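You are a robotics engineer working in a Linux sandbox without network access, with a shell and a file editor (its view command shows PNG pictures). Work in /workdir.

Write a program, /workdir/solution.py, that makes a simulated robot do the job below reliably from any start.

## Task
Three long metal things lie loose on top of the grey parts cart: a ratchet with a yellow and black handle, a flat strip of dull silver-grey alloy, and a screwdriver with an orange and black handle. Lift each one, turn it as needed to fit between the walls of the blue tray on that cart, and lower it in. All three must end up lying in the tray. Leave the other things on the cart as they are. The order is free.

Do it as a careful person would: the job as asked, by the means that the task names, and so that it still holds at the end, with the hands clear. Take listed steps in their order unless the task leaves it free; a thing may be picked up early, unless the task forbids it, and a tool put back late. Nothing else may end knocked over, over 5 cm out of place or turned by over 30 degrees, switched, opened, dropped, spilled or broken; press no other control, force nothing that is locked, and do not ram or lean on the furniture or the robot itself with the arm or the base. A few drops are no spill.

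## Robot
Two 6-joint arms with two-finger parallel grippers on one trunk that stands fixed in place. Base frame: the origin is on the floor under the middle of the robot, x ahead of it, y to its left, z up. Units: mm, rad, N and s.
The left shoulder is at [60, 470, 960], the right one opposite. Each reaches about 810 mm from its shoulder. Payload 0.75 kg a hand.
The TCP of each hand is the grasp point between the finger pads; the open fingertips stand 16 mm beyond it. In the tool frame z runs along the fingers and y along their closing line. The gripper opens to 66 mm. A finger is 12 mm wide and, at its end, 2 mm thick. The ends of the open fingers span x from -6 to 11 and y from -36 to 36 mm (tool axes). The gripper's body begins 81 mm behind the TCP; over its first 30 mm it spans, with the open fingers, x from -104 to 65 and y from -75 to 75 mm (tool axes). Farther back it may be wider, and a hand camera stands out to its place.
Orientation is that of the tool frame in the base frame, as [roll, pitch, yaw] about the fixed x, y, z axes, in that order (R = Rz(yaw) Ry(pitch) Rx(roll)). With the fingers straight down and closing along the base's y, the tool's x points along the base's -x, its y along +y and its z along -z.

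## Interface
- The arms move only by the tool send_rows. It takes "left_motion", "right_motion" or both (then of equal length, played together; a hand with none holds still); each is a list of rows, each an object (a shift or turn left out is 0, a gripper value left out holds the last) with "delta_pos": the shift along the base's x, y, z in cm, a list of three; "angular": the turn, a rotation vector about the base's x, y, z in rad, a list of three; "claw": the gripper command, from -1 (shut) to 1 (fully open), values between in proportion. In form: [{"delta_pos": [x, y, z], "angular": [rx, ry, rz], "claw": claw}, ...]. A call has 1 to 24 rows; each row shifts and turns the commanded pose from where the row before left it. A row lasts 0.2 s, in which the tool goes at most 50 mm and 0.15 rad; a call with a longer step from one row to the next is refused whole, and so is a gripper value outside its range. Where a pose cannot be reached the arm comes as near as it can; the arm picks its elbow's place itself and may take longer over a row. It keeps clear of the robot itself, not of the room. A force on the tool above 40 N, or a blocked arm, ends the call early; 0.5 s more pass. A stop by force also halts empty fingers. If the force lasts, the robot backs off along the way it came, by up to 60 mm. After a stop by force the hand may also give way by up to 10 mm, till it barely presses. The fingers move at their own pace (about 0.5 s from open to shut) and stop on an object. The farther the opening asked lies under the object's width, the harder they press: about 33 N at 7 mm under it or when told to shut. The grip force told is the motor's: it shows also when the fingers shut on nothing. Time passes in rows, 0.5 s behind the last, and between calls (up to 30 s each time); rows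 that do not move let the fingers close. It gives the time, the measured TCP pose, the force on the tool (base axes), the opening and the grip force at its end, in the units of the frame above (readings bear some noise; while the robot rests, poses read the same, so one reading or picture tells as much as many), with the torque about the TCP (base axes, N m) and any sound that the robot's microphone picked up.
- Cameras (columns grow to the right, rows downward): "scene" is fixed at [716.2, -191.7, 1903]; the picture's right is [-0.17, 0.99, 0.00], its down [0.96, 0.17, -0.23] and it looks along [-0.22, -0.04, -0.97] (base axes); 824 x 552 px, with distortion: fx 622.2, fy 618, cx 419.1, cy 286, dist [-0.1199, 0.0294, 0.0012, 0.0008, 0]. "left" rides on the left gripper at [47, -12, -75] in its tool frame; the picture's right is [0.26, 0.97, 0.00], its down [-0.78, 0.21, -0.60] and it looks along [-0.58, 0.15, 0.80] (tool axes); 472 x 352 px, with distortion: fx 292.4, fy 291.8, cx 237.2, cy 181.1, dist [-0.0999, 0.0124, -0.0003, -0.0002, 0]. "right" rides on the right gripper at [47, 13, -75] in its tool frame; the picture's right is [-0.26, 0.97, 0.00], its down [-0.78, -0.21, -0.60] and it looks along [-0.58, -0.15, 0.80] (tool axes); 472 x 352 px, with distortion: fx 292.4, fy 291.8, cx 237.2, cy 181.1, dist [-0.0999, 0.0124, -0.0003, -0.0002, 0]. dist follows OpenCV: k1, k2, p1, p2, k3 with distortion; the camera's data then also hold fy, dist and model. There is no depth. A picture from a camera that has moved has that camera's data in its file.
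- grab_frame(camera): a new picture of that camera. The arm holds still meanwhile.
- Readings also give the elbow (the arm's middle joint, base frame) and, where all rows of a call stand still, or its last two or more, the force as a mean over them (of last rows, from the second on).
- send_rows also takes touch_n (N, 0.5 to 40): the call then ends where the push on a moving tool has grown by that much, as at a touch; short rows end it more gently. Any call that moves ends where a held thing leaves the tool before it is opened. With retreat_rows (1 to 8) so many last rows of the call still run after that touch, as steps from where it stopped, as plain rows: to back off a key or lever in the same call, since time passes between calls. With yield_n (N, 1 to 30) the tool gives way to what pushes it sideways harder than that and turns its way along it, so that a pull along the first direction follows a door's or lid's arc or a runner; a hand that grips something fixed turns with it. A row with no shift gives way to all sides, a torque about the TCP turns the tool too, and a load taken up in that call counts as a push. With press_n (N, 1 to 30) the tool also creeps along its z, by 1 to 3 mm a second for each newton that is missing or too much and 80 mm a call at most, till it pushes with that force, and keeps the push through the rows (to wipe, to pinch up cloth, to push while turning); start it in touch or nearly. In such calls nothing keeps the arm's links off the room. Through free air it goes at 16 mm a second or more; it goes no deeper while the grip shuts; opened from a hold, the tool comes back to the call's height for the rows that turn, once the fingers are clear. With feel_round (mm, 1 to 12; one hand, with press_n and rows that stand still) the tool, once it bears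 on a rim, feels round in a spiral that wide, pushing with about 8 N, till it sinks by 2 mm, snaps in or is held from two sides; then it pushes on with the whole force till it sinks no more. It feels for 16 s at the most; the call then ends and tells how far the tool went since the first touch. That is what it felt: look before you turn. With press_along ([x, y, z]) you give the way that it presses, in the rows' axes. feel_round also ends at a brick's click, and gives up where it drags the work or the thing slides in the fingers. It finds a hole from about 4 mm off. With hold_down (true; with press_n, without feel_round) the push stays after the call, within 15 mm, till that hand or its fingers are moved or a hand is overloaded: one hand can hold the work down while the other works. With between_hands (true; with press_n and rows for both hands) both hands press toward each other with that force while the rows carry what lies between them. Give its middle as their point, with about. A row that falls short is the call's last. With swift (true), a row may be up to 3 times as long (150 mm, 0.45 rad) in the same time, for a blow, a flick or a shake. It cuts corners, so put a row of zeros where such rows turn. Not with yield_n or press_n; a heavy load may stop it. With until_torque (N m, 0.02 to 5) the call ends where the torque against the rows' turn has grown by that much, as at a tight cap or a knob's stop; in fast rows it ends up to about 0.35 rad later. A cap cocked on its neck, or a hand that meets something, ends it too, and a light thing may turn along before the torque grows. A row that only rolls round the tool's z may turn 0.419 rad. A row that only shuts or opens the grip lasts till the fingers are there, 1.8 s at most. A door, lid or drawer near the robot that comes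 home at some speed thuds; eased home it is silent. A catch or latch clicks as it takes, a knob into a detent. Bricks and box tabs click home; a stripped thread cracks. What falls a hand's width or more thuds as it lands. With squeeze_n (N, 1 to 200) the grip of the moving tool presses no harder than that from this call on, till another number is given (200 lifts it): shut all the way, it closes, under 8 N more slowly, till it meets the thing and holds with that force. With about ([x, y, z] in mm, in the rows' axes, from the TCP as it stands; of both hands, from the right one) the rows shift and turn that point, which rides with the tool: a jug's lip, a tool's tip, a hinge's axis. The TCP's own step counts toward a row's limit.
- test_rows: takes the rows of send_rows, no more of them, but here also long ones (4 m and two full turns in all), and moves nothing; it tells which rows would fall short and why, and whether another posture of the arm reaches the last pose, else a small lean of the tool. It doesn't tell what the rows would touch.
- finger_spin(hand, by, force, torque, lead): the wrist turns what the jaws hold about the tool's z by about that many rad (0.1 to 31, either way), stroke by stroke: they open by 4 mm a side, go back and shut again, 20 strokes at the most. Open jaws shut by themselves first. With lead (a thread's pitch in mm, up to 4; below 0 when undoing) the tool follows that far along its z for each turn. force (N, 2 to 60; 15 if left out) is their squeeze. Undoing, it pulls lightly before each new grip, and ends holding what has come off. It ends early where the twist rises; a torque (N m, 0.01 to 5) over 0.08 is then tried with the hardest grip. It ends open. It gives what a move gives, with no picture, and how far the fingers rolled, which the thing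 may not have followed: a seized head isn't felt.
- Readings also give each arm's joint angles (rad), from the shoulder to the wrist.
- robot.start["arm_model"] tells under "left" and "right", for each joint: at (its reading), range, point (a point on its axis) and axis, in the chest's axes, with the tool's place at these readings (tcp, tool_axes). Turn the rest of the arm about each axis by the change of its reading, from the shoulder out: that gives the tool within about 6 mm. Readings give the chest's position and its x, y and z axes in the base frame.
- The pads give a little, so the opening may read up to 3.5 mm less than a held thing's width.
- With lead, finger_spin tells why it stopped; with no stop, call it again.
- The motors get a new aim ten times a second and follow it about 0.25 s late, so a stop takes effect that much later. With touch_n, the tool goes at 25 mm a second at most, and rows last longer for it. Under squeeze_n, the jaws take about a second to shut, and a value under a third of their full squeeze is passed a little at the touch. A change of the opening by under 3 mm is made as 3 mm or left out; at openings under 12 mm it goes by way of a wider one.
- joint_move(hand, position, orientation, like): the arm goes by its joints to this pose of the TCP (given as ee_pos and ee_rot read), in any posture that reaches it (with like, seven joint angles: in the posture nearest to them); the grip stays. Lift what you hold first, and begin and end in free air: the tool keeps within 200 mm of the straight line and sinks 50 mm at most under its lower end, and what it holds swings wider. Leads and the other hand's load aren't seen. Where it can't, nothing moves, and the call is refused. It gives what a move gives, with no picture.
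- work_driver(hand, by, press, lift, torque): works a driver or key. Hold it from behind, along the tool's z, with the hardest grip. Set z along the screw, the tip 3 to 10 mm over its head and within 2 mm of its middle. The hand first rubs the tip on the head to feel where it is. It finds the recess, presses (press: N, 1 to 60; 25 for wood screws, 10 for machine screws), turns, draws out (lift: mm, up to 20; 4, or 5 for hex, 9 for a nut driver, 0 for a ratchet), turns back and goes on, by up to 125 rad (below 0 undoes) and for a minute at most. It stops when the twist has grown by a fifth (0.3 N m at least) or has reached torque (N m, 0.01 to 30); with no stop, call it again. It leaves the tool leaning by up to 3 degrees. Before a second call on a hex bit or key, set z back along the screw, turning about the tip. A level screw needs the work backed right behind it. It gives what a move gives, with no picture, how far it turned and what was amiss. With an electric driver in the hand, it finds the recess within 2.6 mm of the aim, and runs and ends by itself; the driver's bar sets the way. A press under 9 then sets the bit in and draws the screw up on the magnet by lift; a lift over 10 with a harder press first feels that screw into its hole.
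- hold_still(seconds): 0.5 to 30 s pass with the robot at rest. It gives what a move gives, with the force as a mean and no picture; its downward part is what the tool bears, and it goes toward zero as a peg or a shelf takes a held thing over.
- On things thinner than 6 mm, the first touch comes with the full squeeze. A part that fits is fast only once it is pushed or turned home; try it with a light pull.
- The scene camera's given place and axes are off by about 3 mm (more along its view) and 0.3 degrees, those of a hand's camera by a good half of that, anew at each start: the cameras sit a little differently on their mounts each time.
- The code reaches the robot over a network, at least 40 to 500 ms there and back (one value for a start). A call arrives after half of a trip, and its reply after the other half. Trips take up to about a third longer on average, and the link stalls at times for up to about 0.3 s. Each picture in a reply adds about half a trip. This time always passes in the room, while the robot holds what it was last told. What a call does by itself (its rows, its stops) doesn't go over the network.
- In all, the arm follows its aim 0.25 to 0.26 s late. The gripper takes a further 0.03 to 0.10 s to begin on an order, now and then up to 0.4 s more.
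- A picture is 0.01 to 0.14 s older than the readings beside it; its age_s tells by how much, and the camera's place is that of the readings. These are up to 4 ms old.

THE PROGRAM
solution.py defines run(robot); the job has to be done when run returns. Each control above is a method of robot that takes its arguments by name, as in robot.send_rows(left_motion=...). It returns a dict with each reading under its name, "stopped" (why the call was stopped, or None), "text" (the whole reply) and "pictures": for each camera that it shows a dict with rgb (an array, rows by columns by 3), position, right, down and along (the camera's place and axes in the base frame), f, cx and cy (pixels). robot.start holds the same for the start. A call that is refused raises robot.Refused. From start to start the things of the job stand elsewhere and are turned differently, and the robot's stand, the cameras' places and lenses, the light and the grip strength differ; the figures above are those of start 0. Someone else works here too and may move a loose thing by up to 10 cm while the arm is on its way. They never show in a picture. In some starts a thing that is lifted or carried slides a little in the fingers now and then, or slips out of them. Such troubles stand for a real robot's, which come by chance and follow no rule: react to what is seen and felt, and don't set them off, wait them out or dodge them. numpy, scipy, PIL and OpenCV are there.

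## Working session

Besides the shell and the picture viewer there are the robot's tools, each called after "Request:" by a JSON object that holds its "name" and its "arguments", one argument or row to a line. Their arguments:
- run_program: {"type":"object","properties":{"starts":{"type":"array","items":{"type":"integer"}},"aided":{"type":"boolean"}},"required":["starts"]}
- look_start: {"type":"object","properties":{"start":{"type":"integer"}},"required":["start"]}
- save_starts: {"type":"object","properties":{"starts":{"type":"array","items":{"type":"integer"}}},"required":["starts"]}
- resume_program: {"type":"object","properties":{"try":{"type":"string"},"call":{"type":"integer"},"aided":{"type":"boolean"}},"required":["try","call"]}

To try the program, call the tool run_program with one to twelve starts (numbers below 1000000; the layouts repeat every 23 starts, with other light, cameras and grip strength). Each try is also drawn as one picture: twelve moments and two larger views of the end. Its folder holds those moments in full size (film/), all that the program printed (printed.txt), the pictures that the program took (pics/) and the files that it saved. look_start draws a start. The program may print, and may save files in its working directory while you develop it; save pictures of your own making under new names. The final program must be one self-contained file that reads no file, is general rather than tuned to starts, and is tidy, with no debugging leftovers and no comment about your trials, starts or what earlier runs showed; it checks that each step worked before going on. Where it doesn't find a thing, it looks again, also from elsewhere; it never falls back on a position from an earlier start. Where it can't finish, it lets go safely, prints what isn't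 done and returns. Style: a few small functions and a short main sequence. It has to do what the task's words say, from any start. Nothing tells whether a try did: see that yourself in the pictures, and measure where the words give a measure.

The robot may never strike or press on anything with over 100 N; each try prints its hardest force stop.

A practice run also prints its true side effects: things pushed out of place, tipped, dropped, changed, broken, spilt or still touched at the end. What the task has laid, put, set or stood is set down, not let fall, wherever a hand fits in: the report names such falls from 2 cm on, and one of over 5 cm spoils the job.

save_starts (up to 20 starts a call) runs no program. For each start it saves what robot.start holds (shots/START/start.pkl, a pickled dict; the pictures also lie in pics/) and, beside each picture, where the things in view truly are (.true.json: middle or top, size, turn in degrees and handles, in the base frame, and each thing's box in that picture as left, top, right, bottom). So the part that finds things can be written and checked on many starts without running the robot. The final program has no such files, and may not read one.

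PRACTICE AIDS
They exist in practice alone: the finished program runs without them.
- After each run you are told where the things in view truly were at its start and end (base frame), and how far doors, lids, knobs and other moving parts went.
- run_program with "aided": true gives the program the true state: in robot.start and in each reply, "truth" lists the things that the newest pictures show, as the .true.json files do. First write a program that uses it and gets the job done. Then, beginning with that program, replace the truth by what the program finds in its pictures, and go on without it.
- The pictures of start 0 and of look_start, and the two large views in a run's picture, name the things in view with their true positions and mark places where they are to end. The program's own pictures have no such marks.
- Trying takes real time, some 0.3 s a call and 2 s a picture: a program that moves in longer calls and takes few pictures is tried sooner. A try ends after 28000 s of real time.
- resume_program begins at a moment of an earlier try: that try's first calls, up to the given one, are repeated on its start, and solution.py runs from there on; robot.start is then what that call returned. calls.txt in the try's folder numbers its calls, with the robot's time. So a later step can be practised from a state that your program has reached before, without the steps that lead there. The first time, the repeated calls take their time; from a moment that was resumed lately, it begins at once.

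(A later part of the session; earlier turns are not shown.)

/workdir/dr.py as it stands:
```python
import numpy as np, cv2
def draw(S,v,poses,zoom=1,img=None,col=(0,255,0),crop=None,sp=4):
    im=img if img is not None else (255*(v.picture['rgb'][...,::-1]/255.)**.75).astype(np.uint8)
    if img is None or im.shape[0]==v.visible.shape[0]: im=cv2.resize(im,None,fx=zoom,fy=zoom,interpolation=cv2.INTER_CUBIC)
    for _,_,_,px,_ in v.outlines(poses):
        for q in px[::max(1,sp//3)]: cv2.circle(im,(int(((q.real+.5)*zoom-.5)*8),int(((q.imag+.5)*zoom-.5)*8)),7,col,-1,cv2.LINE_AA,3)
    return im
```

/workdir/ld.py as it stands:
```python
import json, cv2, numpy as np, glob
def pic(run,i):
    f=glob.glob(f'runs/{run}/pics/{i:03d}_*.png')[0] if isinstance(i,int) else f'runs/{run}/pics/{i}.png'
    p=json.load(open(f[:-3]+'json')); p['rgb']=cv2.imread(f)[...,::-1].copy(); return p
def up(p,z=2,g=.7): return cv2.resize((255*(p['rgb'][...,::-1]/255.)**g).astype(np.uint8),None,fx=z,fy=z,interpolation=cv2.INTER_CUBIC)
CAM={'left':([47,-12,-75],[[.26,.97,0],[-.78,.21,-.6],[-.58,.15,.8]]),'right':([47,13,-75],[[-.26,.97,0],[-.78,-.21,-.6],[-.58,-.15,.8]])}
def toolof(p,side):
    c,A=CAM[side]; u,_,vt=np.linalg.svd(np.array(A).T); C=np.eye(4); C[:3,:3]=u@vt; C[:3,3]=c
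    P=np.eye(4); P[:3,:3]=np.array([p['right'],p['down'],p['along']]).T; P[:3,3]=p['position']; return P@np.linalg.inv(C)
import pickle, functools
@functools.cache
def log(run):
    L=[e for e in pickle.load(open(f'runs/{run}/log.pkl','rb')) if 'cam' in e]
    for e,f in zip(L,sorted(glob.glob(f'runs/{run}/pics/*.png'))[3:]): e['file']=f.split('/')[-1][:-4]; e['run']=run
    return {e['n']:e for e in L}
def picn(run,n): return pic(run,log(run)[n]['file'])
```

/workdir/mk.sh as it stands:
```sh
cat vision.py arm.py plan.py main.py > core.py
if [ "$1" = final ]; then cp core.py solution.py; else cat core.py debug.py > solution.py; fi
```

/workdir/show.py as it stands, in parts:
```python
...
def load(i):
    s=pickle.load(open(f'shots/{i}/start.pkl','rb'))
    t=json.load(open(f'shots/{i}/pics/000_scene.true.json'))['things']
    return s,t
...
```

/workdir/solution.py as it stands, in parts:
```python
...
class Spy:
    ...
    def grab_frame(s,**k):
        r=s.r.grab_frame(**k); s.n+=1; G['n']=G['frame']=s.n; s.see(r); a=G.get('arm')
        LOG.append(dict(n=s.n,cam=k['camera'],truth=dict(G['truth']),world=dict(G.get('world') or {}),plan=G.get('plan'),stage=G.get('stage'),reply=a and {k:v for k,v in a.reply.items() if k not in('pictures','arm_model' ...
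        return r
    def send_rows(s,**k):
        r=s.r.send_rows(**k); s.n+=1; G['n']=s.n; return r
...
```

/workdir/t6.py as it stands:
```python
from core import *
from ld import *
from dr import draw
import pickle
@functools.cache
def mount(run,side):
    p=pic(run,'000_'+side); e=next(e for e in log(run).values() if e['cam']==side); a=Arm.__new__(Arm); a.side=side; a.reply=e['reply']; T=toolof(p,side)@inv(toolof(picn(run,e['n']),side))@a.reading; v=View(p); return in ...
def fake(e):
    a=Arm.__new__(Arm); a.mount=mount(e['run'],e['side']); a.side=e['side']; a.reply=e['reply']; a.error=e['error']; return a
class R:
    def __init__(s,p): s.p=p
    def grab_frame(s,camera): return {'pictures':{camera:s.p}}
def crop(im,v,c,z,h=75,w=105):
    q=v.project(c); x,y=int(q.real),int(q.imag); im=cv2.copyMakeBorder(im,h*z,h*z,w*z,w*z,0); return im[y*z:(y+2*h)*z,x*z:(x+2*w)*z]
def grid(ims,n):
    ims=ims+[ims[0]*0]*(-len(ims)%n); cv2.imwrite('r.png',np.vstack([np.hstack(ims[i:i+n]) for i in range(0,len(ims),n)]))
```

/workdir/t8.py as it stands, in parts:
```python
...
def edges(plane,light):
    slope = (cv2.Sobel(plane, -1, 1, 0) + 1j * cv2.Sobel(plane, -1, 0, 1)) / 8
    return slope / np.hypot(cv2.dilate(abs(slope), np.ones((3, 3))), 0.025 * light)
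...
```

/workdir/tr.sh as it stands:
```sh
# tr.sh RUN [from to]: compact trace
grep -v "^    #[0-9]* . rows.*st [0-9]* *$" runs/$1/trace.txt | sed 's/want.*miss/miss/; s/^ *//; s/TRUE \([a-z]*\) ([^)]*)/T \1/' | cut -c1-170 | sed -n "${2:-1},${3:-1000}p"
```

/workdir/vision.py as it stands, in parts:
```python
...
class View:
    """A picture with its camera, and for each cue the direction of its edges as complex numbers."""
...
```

```bash
cd /workdir && sh tr.sh 014_start28 | grep -v "^miss\|find.*\(cart\|tray\|screw\|strip\)" | awk '/PLAN #3 /,/PLAN #64/; /PLAN #98/,/PLAN #164/' | cut -c1-150
```

```text
PLAN #3 ratch   9.0 l0 s  32 p  -2 at   1 -47 | st 566 tw  -94 r  31 c  6 | st 449 tw  -97 r  32 c 21
locate #8 err [-7.6 -6.0 8.6 | 0.3 -1.5 0.4] car 0.66/82 tra 0.91/67 rat 0.63/16
locate #11 err [-6.6 -6.2 8.6 | 0.3 -1.3 0.8] car 0.64/77 tra 0.91/72 rat 0.71/42
locate #13 err [-6.0 -6.3 8.4 | 0.3 -1.1 1.0] car 0.70/51 tra 0.90/69 rat 0.66/49
locate #15 err [-5.7 -6.4 8.1 | 0.4 -1.1 1.2] car 0.69/30 tra 0.71/23 rat 0.66/57
T ratchet uvz [169.   -0.8  17. ] yaw -94.0 tilt 6 z -2.0..36.0
slide #19 ratchet -1.2
pinch True 19
#20 l rows 12 z 65.9 slack [0. 0. 0. 0.] F [ 1.6 -1.   0.2] gap 0.0 st 575  stopped in row 8 (left hand): the held thing left the tool; the commanded 
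put False 20
T ratchet uvz [156.3  -0.6  16. ] yaw -93.0 tilt 0 z 0.0..33.0
find #25 ratchet [   1.2 -161.4] 178.3
PLAN #25 ratch   9.4 l1 s  32 p  -4 at   1 -48 | st 566 tw   89 r  31 c  6 | st 440 tw   96 r  35 c 20
locate #29 err [-6.6 -8.7 6.4 | -2.0 -0.8 0.1] car 0.83/36 tra 0.91/175 str 0.65/73 rat 0.52/64
locate #31 err [-6.0 -9.7 7.7 | -1.9 -0.3 0.4] car 0.87/26 tra 0.77/149 str 0.62/66 rat 0.57/75
locate #33 err [-5.6 -10.7 7.9 | -1.4 0.2 0.6] car 0.67/15 tra 0.67/74 str 0.66/37 rat 0.56/82
locate #35 err [-5.6 -11.0 8.2 | -1.4 0.3 0.7] car 0.28/7 tra 0.78/24 str 0.60/19 rat 0.56/86
T ratchet uvz [164.8  -0.8  17. ] yaw -94.0 tilt 5 z -2.0..35.0
T tray uvz [-0.  0. 23.] yaw -46.0 tilt 0 z 0.0..45.0
T strip uvz [ 42.9 174.    7. ] yaw 2.0 tilt 0 z 0.0..14.0
T screwdriver uvz [  52.6 -175.9   15. ] yaw 2.0 tilt 0 z 0.0..31.0
slide #41 ratchet -0.6
pinch True 41
#42 l rows 12 z 71.9 slack [0. 0. 0. 0.] F [-1.2  0.3  0.2] gap 0.0 st 570  stopped in row 10 (left hand): the held thing left the tool; the commanded
put False 42
T ratchet uvz [190.9   3.3  13. ] yaw -89.0 tilt 126 z -12.0..37.0
find #46 ratchet [   3.9 -189.9] 177.7
PLAN #46 ratch  27.8 r1 s  47 p -42 PULL  16 -21 | st 567 tw   -1 r   0 c 20 | st 552 tw   -6 r   0 c 18
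locate #51 err [-4.2 -7.2 -5.9 | -2.7 -0.4 1.9] car 0.82/29 tra 0.84/58 rat 0.22/37
pinch False 51
find #55 ratchet [   4.2 -190.1] 177.9
PLAN #55 ratch  28.3 r1 s  47 p -42 PULL  -0 -18 | st 567 tw    1 r  -1 c 22 | st 568 tw   -2 r  -1 c 20
locate #60 err [2.9 0.7 -6.4 | -2.8 -0.2 1.5] car 0.82/29 tra 0.81/59 rat 0.11/39
pinch False 60
find #64 ratchet [   3.9 -189.9] 177.8
PLAN #64 strip   9.5 l1 s  37 p  -8 at  -0  -2 | st 552 tw  -28 r   0 c  3 | st 506 tw   92 r   1 c 39
PLAN #98 ratch  35.1 l0 s  36 p -13 at  -1   6 | st 574 tw  -78 r  36 c  1 | st 400 tw  -60 r  24 c 11
locate #103 err [-3.2 -1.8 7.1 | -0.5 -0.7 -0.9] car 0.63/114 rat 0.00/12
pinch False 103
find #108 ratchet [   4.3 -207.4] 178.3
PLAN #108 ratch  31.8 l1 s  33 p  -3 at  -0  44 | st 573 tw   84 r  36 c  1 | st 542 tw -103 r  22 c 16
locate #112 err [-14.6 5.2 11.3 | -3.8 -1.1 -4.8] car 0.57/69 tra 0.76/82 rat 0.43/61
locate #115 err [-13.9 1.3 11.5 | -4.1 -1.0 -4.4] car 0.84/21 rat 0.33/75
locate #118 err [-13.3 -1.3 10.3 | -4.0 -1.2 -4.2] car 0.50/12 rat 0.31/80
locate #120 err [-12.9 -2.8 9.5 | -3.9 -1.3 -4.2] car 0.20/5 rat 0.29/85
pinch False 120
find #124 ratchet [   4.4 -206.9] 177.9
PLAN #124 screw   7.3 l0 s -40 p  -0 at  -1  44 | st 529 tw    9 r  -4 c  4 | st 529 tw -103 r -19 c  7
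locate #128 err [-4.8 -9.1 -2.3 | -3.0 -1.6 0.4] car 0.89/101 tra 0.87/101 str 0.91/92 scr 0.64/38
locate #130 err [-5.2 -9.3 -2.2 | -3.0 -1.7 0.5] car 0.91/68 tra 0.78/124 str 0.92/47 scr 0.60/60
locate #133 err [-5.0 -10.2 -1.4 | -3.0 -1.5 0.5] car 0.90/59 tra 0.84/110 str 0.93/35 scr 0.61/67
locate #137 err [-4.7 -10.9 -0.8 | -2.9 -1.5 0.6] car 0.89/47 tra 0.72/126 str 0.83/25 scr 0.65/94
slide #141 screwdriver 0.1
pinch True 141
T screwdriver uvz [  53.3 -175.2   95. ] yaw 2.0 tilt 0 z 79.0..111.0
T screwdriver uvz [-65.   -2.5  99. ] yaw -92.0 tilt 16 z 73.0..125.0
inhand #148 [-0.5 -1.3 2.2 | 0.0 -1.6 0.1] 0.53
locate #148 err [5.3 -16.6 -1.2 | -2.0 -2.1 0.8] car 0.35/47 tra 0.37/142 str 0.91/80
scene fit [1.2 0.9 0.0 | 0.0 -0.0 -0.4] 0.37/19 at [-0.3 47.4 97.7]
T screwdriver uvz [-57.9  -3.8  79. ] yaw -91.0 tilt 13 z 57.0..101.0
inhand #152 [0.4 -1.1 0.7 | -0.0 -2.6 -0.3] 0.48
locate #152 err [6.7 -15.7 -0.3 | -1.4 -1.5 0.8] car 0.24/75 tra 0.37/148 str 0.07/106
scene fit [2.9 0.8 -0.0 | 0.0 -0.0 -0.1] 0.37/21 at [-0.6 25.2 79.3]
T screwdriver uvz [-75.5  -7.7  60. ] yaw -91.0 tilt 12 z 38.0..82.0
inhand #155 [-1.5 -0.8 3.3 | 0.0 -2.0 0.2] 0.53
locate #155 err [6.6 -15.1 -0.4 | -1.4 -1.5 0.5] car 0.24/84 tra 0.17/113 str 0.04/54
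scene fit [3.4 1.2 0.0 | -0.0 -0.0 -0.0] 0.38/20 at [-6.2 43.7 58.9]
put False 156
T tray uvz [-0.  0. 23.] yaw -45.0 tilt 0 z 0.0..45.0
T strip uvz [17.7 -0.7 11. ] yaw 91.0 tilt 0 z 4.0..18.0
T screwdriver uvz [  49.5 -176.8   15. ] yaw 1.0 tilt 0 z 0.0..31.0
find #164 ratchet [   1.3 -209.8] 177.6
PLAN #164 ratch  50.3 l1 s  45 p  -4 PULL  26 -18 | st 576 tw   87 r  35 c  4 | st 557 tw   91 r  35 c -1
```

```bash
cd /workdir && cat > sg.py <<'E'
"""true grip depth and pivot of lifted things"""
import sys,re,glob
name=sys.argv[1]
for pat in sys.argv[2:]:
  for f in sorted(glob.glob(f'runs/{pat}*/trace.txt')):
    for blk in open(f).read().split('PLAN ')[1:]:
        h=blk.split('\n')[0]
        if name[:5] not in h or 'pinch True' not in blk or 'PULL' in h: continue
        a,b=blk.split('pinch True'); miss=re.findall(r'miss \[(\S+) (\S+) (\S+)',a)[-1]
        t=re.search(rf'TRUE {name} .*uvz \[(.*)\] yaw .* tilt (\d+) z (\S+)',b); zs=re.findall(r'rows \d+ z (\S+)',b[:t.start()]) if t else []
        ih=re.findall(r'inhand #\d+ \[(\S+) \S+ (\S+) \| \S+ (\S+)',b)
        print(f[5:8],f[14:16],re.search(r'[lr]\d? s *-?\d+ p *-?\d+',h)[0],'missz',miss[2],'tcp-centre',zs and round(float(zs[-1])-float(t[1].split()[2])),'tilt',t and t[2],'inhand',ih[-1:],'LOST' if 'left the tool' in b else '',re.findall(r'gap (\S+)',a)[-1])
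E
python sg.py strip 010 012 013 014; grep -n "stopped" runs/014_start33/trace.txt | cut -c1-260; sed -n 24,27p runs/014_start33/calls.txt | cut -c1-200
```

```text
012 19 l1 s  43 p -11 missz -0.1 tcp-centre 281 tilt 0 inhand [] LOST 31.1
012 19 l0 s  40 p -15 missz -0.9 tcp-centre 12 tilt 0 inhand [('5.0', '-4.1', '4.0')]  31.1
013 13 l1 s  14 p  -6 missz 0.3 tcp-centre 13 tilt 1 inhand [('-0.8', '-1.0', '0.1')]  31.4
013 19 l1 s  39 p -12 missz 1.6 tcp-centre 20 tilt 8 inhand [('0.6', '-0.5', '8.0')]  31.1
014 23 l1 s  48 p -20 missz 2.9 tcp-centre 14 tilt 2 inhand [('-6.3', '1.0', '2.1')]  31.2
014 24 l1 s  55 p -20 missz 0.1 tcp-centre 13 tilt 0 inhand [('3.6', '1.4', '-0.3')]  31.3
014 25 l1 s  27 p -10 missz -0.2 tcp-centre 12 tilt 0 inhand [('-7.8', '-4.7', '0.3')]  31.2
014 26 l1 s  26 p  -5 missz 2.1 tcp-centre 13 tilt 0 inhand [('-6.1', '-4.1', '3.5')]  31.7
014 27 l1 s  52 p -20 missz -1.3 tcp-centre 11 tilt 1 inhand [('3.7', '0.6', '0.0')]  31.5
014 28 l1 s  37 p  -8 missz 2.4 tcp-centre 14 tilt 0 inhand [('2.0', '-3.8', '0.3')]  31.5
014 29 l1 s  23 p  -7 missz 3.5 tcp-centre 282 tilt 0 inhand [] LOST 31.1
014 29 l1 s  52 p  -7 missz 7.3 tcp-centre 30 tilt 16 inhand [('-4.6', '5.5', '12.6')]  32.9
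014 30 l0 s  53 p -26 missz 4.5 tcp-centre 16 tilt 0 inhand [('2.9', '-1.8', '0.6')]  31.5
014 31 l1 s  42 p -12 missz 0.1 tcp-centre 13 tilt 1 inhand [('4.5', '-0.6', '5.5')]  31.7
014 33 l1 s  61 p -25 missz 2.3 tcp-centre 11 tilt 2 inhand [] LOST 31.5
014 37 l1 s  57 p -17 missz -0.2 tcp-centre 13 tilt 0 inhand [('7.2', '-1.4', '2.8')]  31.1
014 43 l1 s  54 p -16 missz -0.0 tcp-centre 10 tilt 2 inhand [('0.3', '8.0', '5.6')]  31.2
51:    #26 l rows 16 z 110.3 slack [0. 0. 0. 0.] F [-8.9  7.5 -2.2] gap 0.0 st 555  stopped in row 1 (left hand): the held thing left the tool; the commanded pose is now the measured one
176:    #88 r rows 4 z 94.1 slack [0. 0. 0. 0.] F [-4.  -1.7 -1.5] gap 16.3 st 579  stopped in row 4 (right hand): the force on the tool passed its limit at 40 N (the readings are from after the stop); the commanded pose is now the measured one
24 36.8 s grab_frame
25 43.3 s send_rows
26 44.3 s send_rows
27 46.2 s send_rows
```

View /workdir/runs/014_start33/film.png

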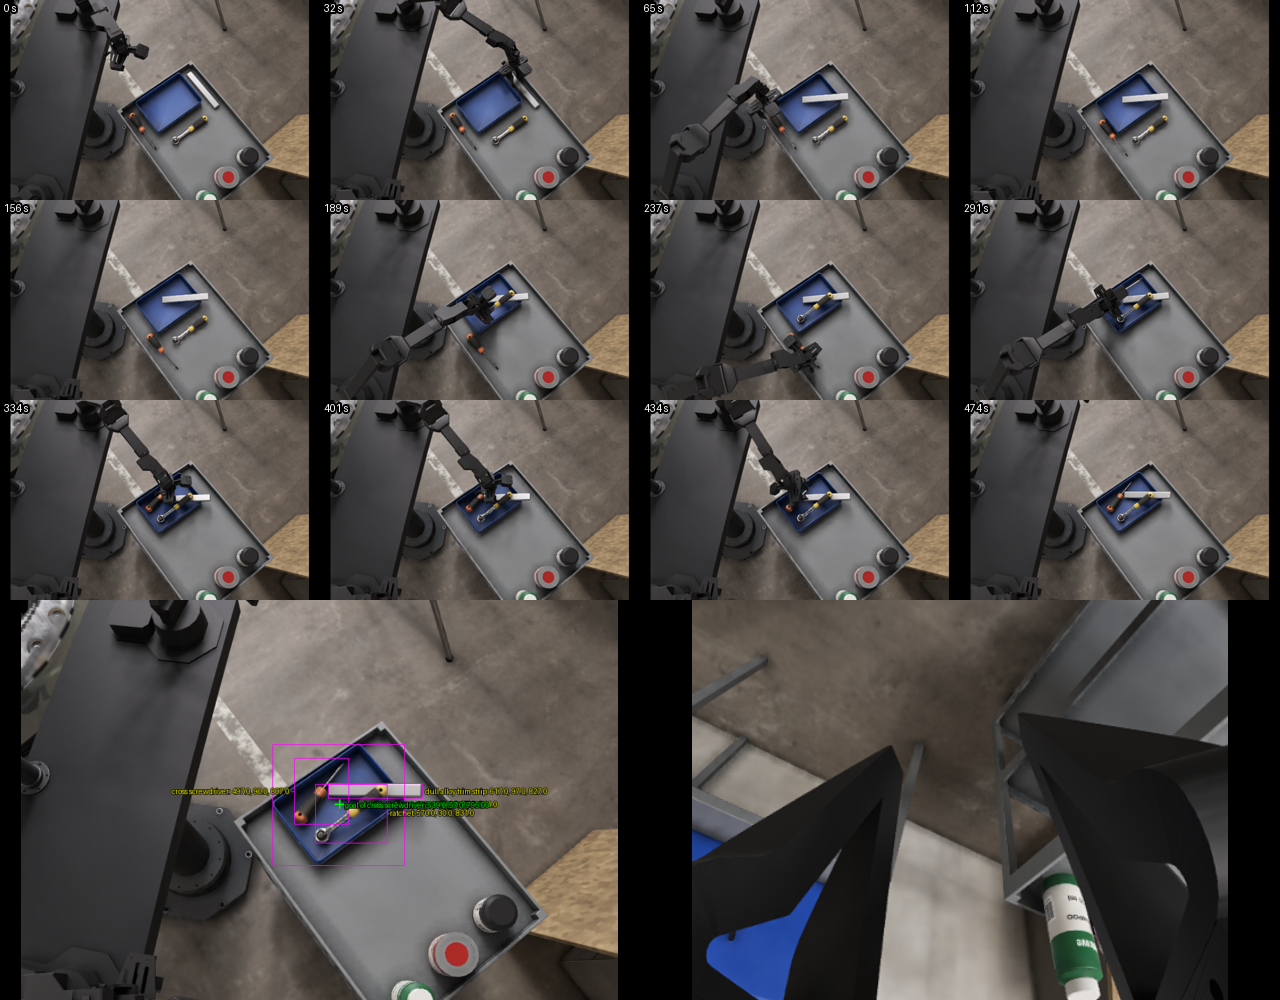

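```bash
cd /workdir && python - <<'E'
import pickle
L=pickle.load(open('runs/014_start33/log.pkl','rb'))
rows=sum([e['rows'] for e in L if e['n'] in (25,26) and 'rows' in e],[])
open('solution.py','w').write(f'''ROWS={rows!r}
def run(robot):
    for i in range(0,len(ROWS),5):
        r=robot.send_rows(left_motion=ROWS[i:i+5])
        robot.grab_frame(camera='left')
        t=[x for x in robot.grab_frame(camera='scene')['truth'] if 'strip' in x['name']]
        print(i+5,r['left_finger_gap'],r['left_finger_force'],r['left_ee_pos'],[(x['centre'],x['tilt'],x['foot_top_z']) for x in t],r['stopped'])
        if r['stopped']: break
''')
E
```

```text
(no output)
```

Request:
{"name": "resume_program", "arguments": {
  "try": "014_start33",
  "call": 24,
  "aided": true
}}

```text
start 33: the program ran to its end; ended at 48 s after 18 calls; force stops 0; side effects: dull alloy trim strip was let fall 4 cm into its place; picture: runs/015_start33/film.png
truly, at the start (base frame, mm): ratchet middle [651.0, -60.0, 804.0], turned -135.0 degrees; parts tray middle [538.0, 53.0, 811.0], turned -45.0 degrees; dull alloy trim strip middle [689.0, 149.0, 795.0], turned -45.0 degrees; cross screwdriver middle [443.0, -100.0, 803.0], turned -45.0 degrees
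truly, at the end (base frame, mm): ratchet middle [651.0, -60.0, 804.0], turned -135.0 degrees; parts tray middle [538.0, 52.0, 811.0], turned -45.0 degrees; dull alloy trim strip middle [603.0, 77.0, 824.0], turned 9.0 degrees; cross screwdriver middle [443.0, -100.0, 803.0], turned -45.0 degrees; oil filter middle [914.0, -150.0, 834.0], turned -135.0 degrees; grease tin middle [829.0, -250.0, 828.0], turned -135.0 degrees
5 31.5 20.8 [625.3, 169.6, 887.0] [([678.0, 137.0, 876.0], 3, [865.0, 887.0])] None
10 31.5 21.3 [606.3, 145.7, 887.5] [([664.0, 123.0, 875.0], 4, [865.0, 885.0])] None
15 31.5 21.1 [587.9, 121.4, 886.9] [([648.0, 109.0, 871.0], 8, [858.0, 884.0])] None
20 31.5 21.6 [567.4, 100.5, 887.5] [([629.0, 98.0, 870.0], 10, [855.0, 886.0])] None
25 32.7 0.0 [548.5, 77.4, 890.9] [([603.0, 77.0, 824.0], 13, [792.0, 856.0])] None
30 0.0 16.2 [547.4, 77.1, 891.0] [([603.0, 77.0, 824.0], 13, [792.0, 856.0])] stopped in row 1 (left hand): the held thing left the tool; the commanded pose is now the measured one
```

```bash
cd /workdir && sh mk.sh
export OMP_NUM_THREADS=1; python vw.py 014_start28 51 60 112 120 148 152 2>&1 | grep -v -i warn
```

```text
(no output)
```

View /workdir/r.png

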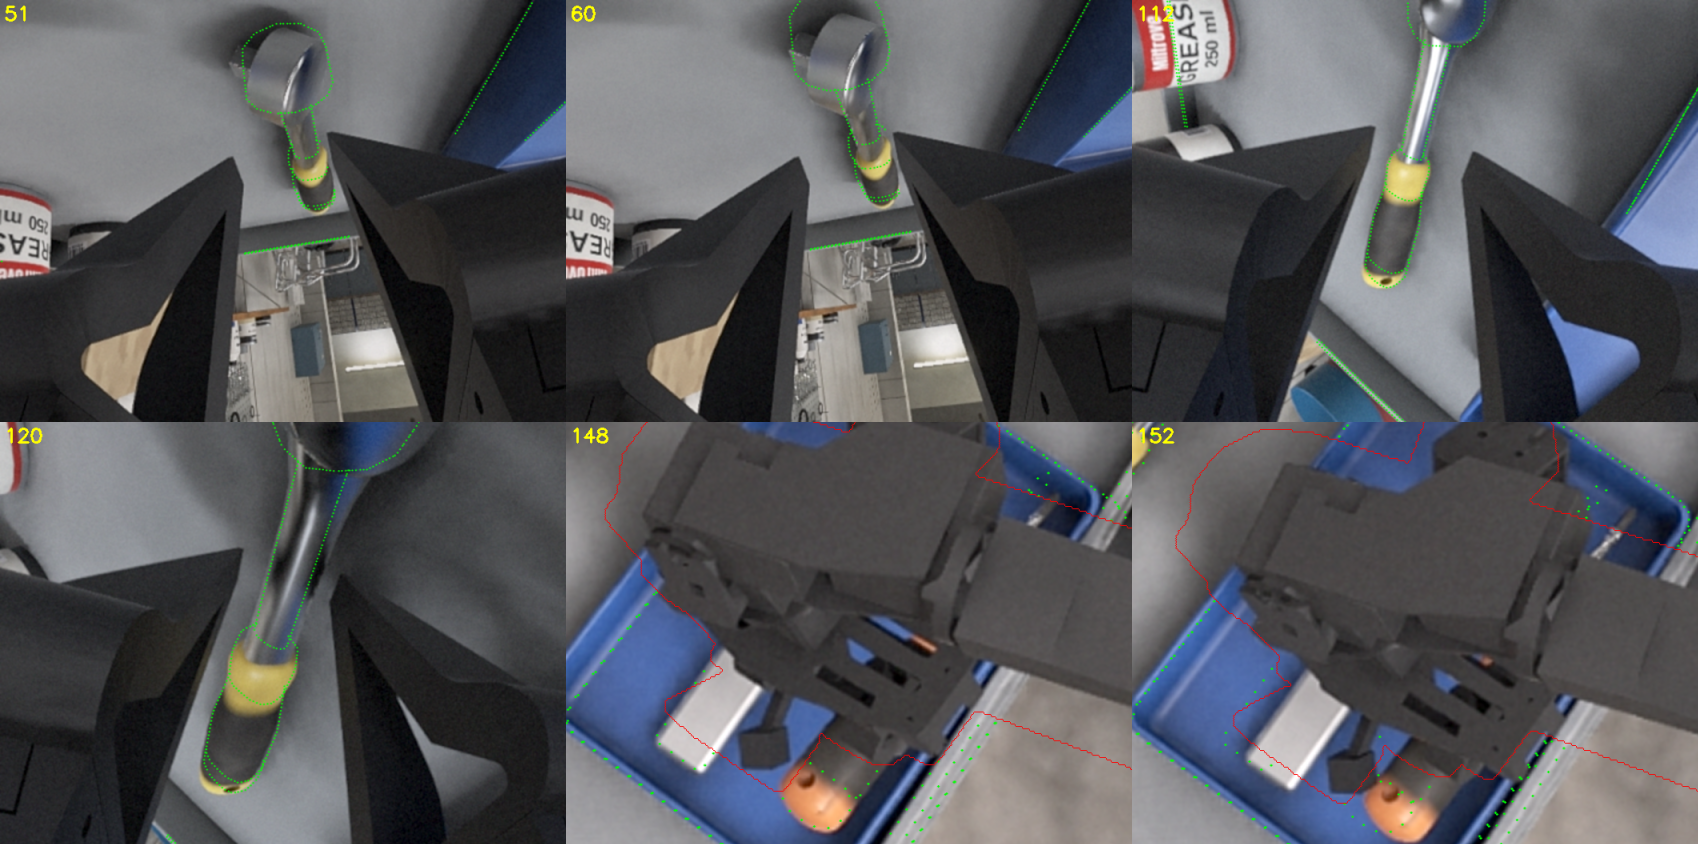

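```bash
cd /workdir && export OMP_NUM_THREADS=1; grep "find.*tray\|TRUE tray" runs/014_start28/trace.txt | cut -c1-80; cat > t7.py <<'E'
from t6 import *
import warnings; warnings.simplefilter('ignore')
np.set_printoptions(precision=1,suppress=True)
run='014_start28'; L=log(run); ims=[]
for n in L:
    if 124<=n<=156: print(n,L[n]['cam'],L[n]['world']['tray'][:2,3],L[n]['world']['strip'][:2,3],L[n]['truth']['tray'][:2])
for n in (124,):
    v=View(picn(run,n)); W=dict(L[128]['world']); ims+=[crop(draw(None,v,W,4,sp=6),v,W['tray'][:3,3],4,85,105)]
    e=v.edges['blue']; hsv=np.dstack([(np.angle(e)/np.pi*90+90),255+0*abs(e),255*abs(e)]).astype(np.uint8)
    ims+=[crop(cv2.resize(cv2.cvtColor(hsv,cv2.COLOR_HSV2BGR),None,fx=4,fy=4),v,W['tray'][:3,3],4,85,105)]
grid(ims,2)
E
python t7.py
```

```text
      TRUE tray (480.0, 167.0, 811.0) uvz [ 0. -0. 23.] yaw -44.0 tilt 0 z 0.0..
  find #3 tray [475.3 163.6] 46.0
  find #25 tray [476.1 162.8] 46.0
      TRUE tray (480.0, 171.0, 811.0) uvz [-0.  0. 23.] yaw -46.0 tilt 0 z 0.0..
  find #46 tray [474.7 166.9] 44.6
  find #55 tray [474.7 166.9] 44.6
  find #64 tray [474.7 166.9] 44.6
  find #98 tray [462.7 179. ] 44.4
  find #108 tray [462.7 179. ] 44.5
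  find #124 tray [462.7 179. ] 44.5
      TRUE tray (478.0, 174.0, 811.0) uvz [-0.  0. 23.] yaw -45.0 tilt 0 z 0.0..
  find #164 tray [461.7 181.7] 45.0
  find #180 tray [461.7 181.6] 45.0
  find #190 tray [461.7 181.7] 45.0
      TRUE tray (480.0, 173.0, 811.0) uvz [-0.  0. 23.] yaw -45.0 tilt 0 z 0.0..
  find #211 tray [464.1 179.8] 45.0
      TRUE tray (496.0, 163.0, 811.0) uvz [ 0.  0. 23.] yaw -48.0 tilt 0 z 0.0..
124 scene [462.7 179. ] [486.4 152.3] (479.0, 171.0)
128 left [462.7 179. ] [486.4 152.3] (479.0, 171.0)
130 left [462.7 179. ] [486.4 152.3] (479.0, 171.0)
133 left [462.7 179. ] [486.4 152.3] (479.0, 171.0)
137 left [462.7 179. ] [486.4 152.3] (479.0, 171.0)
141 scene [462.7 179. ] [486.4 152.3] (479.0, 171.0)
144 scene [462.7 179. ] [486.4 152.3] (479.0, 171.0)
147 left [463.  179.2] [486.4 152.3] (479.0, 171.0)
148 scene [463.  179.2] [486.4 152.3] (479.0, 171.0)
151 left [474.5 167.5] [498.2 140.9] (479.0, 171.0)
152 scene [474.5 167.5] [498.2 140.9] (479.0, 171.0)
154 left [463.2 178.8] [486.9 152.1] (479.0, 171.0)
155 scene [463.2 178.8] [486.9 152.1] (479.0, 171.0)
```

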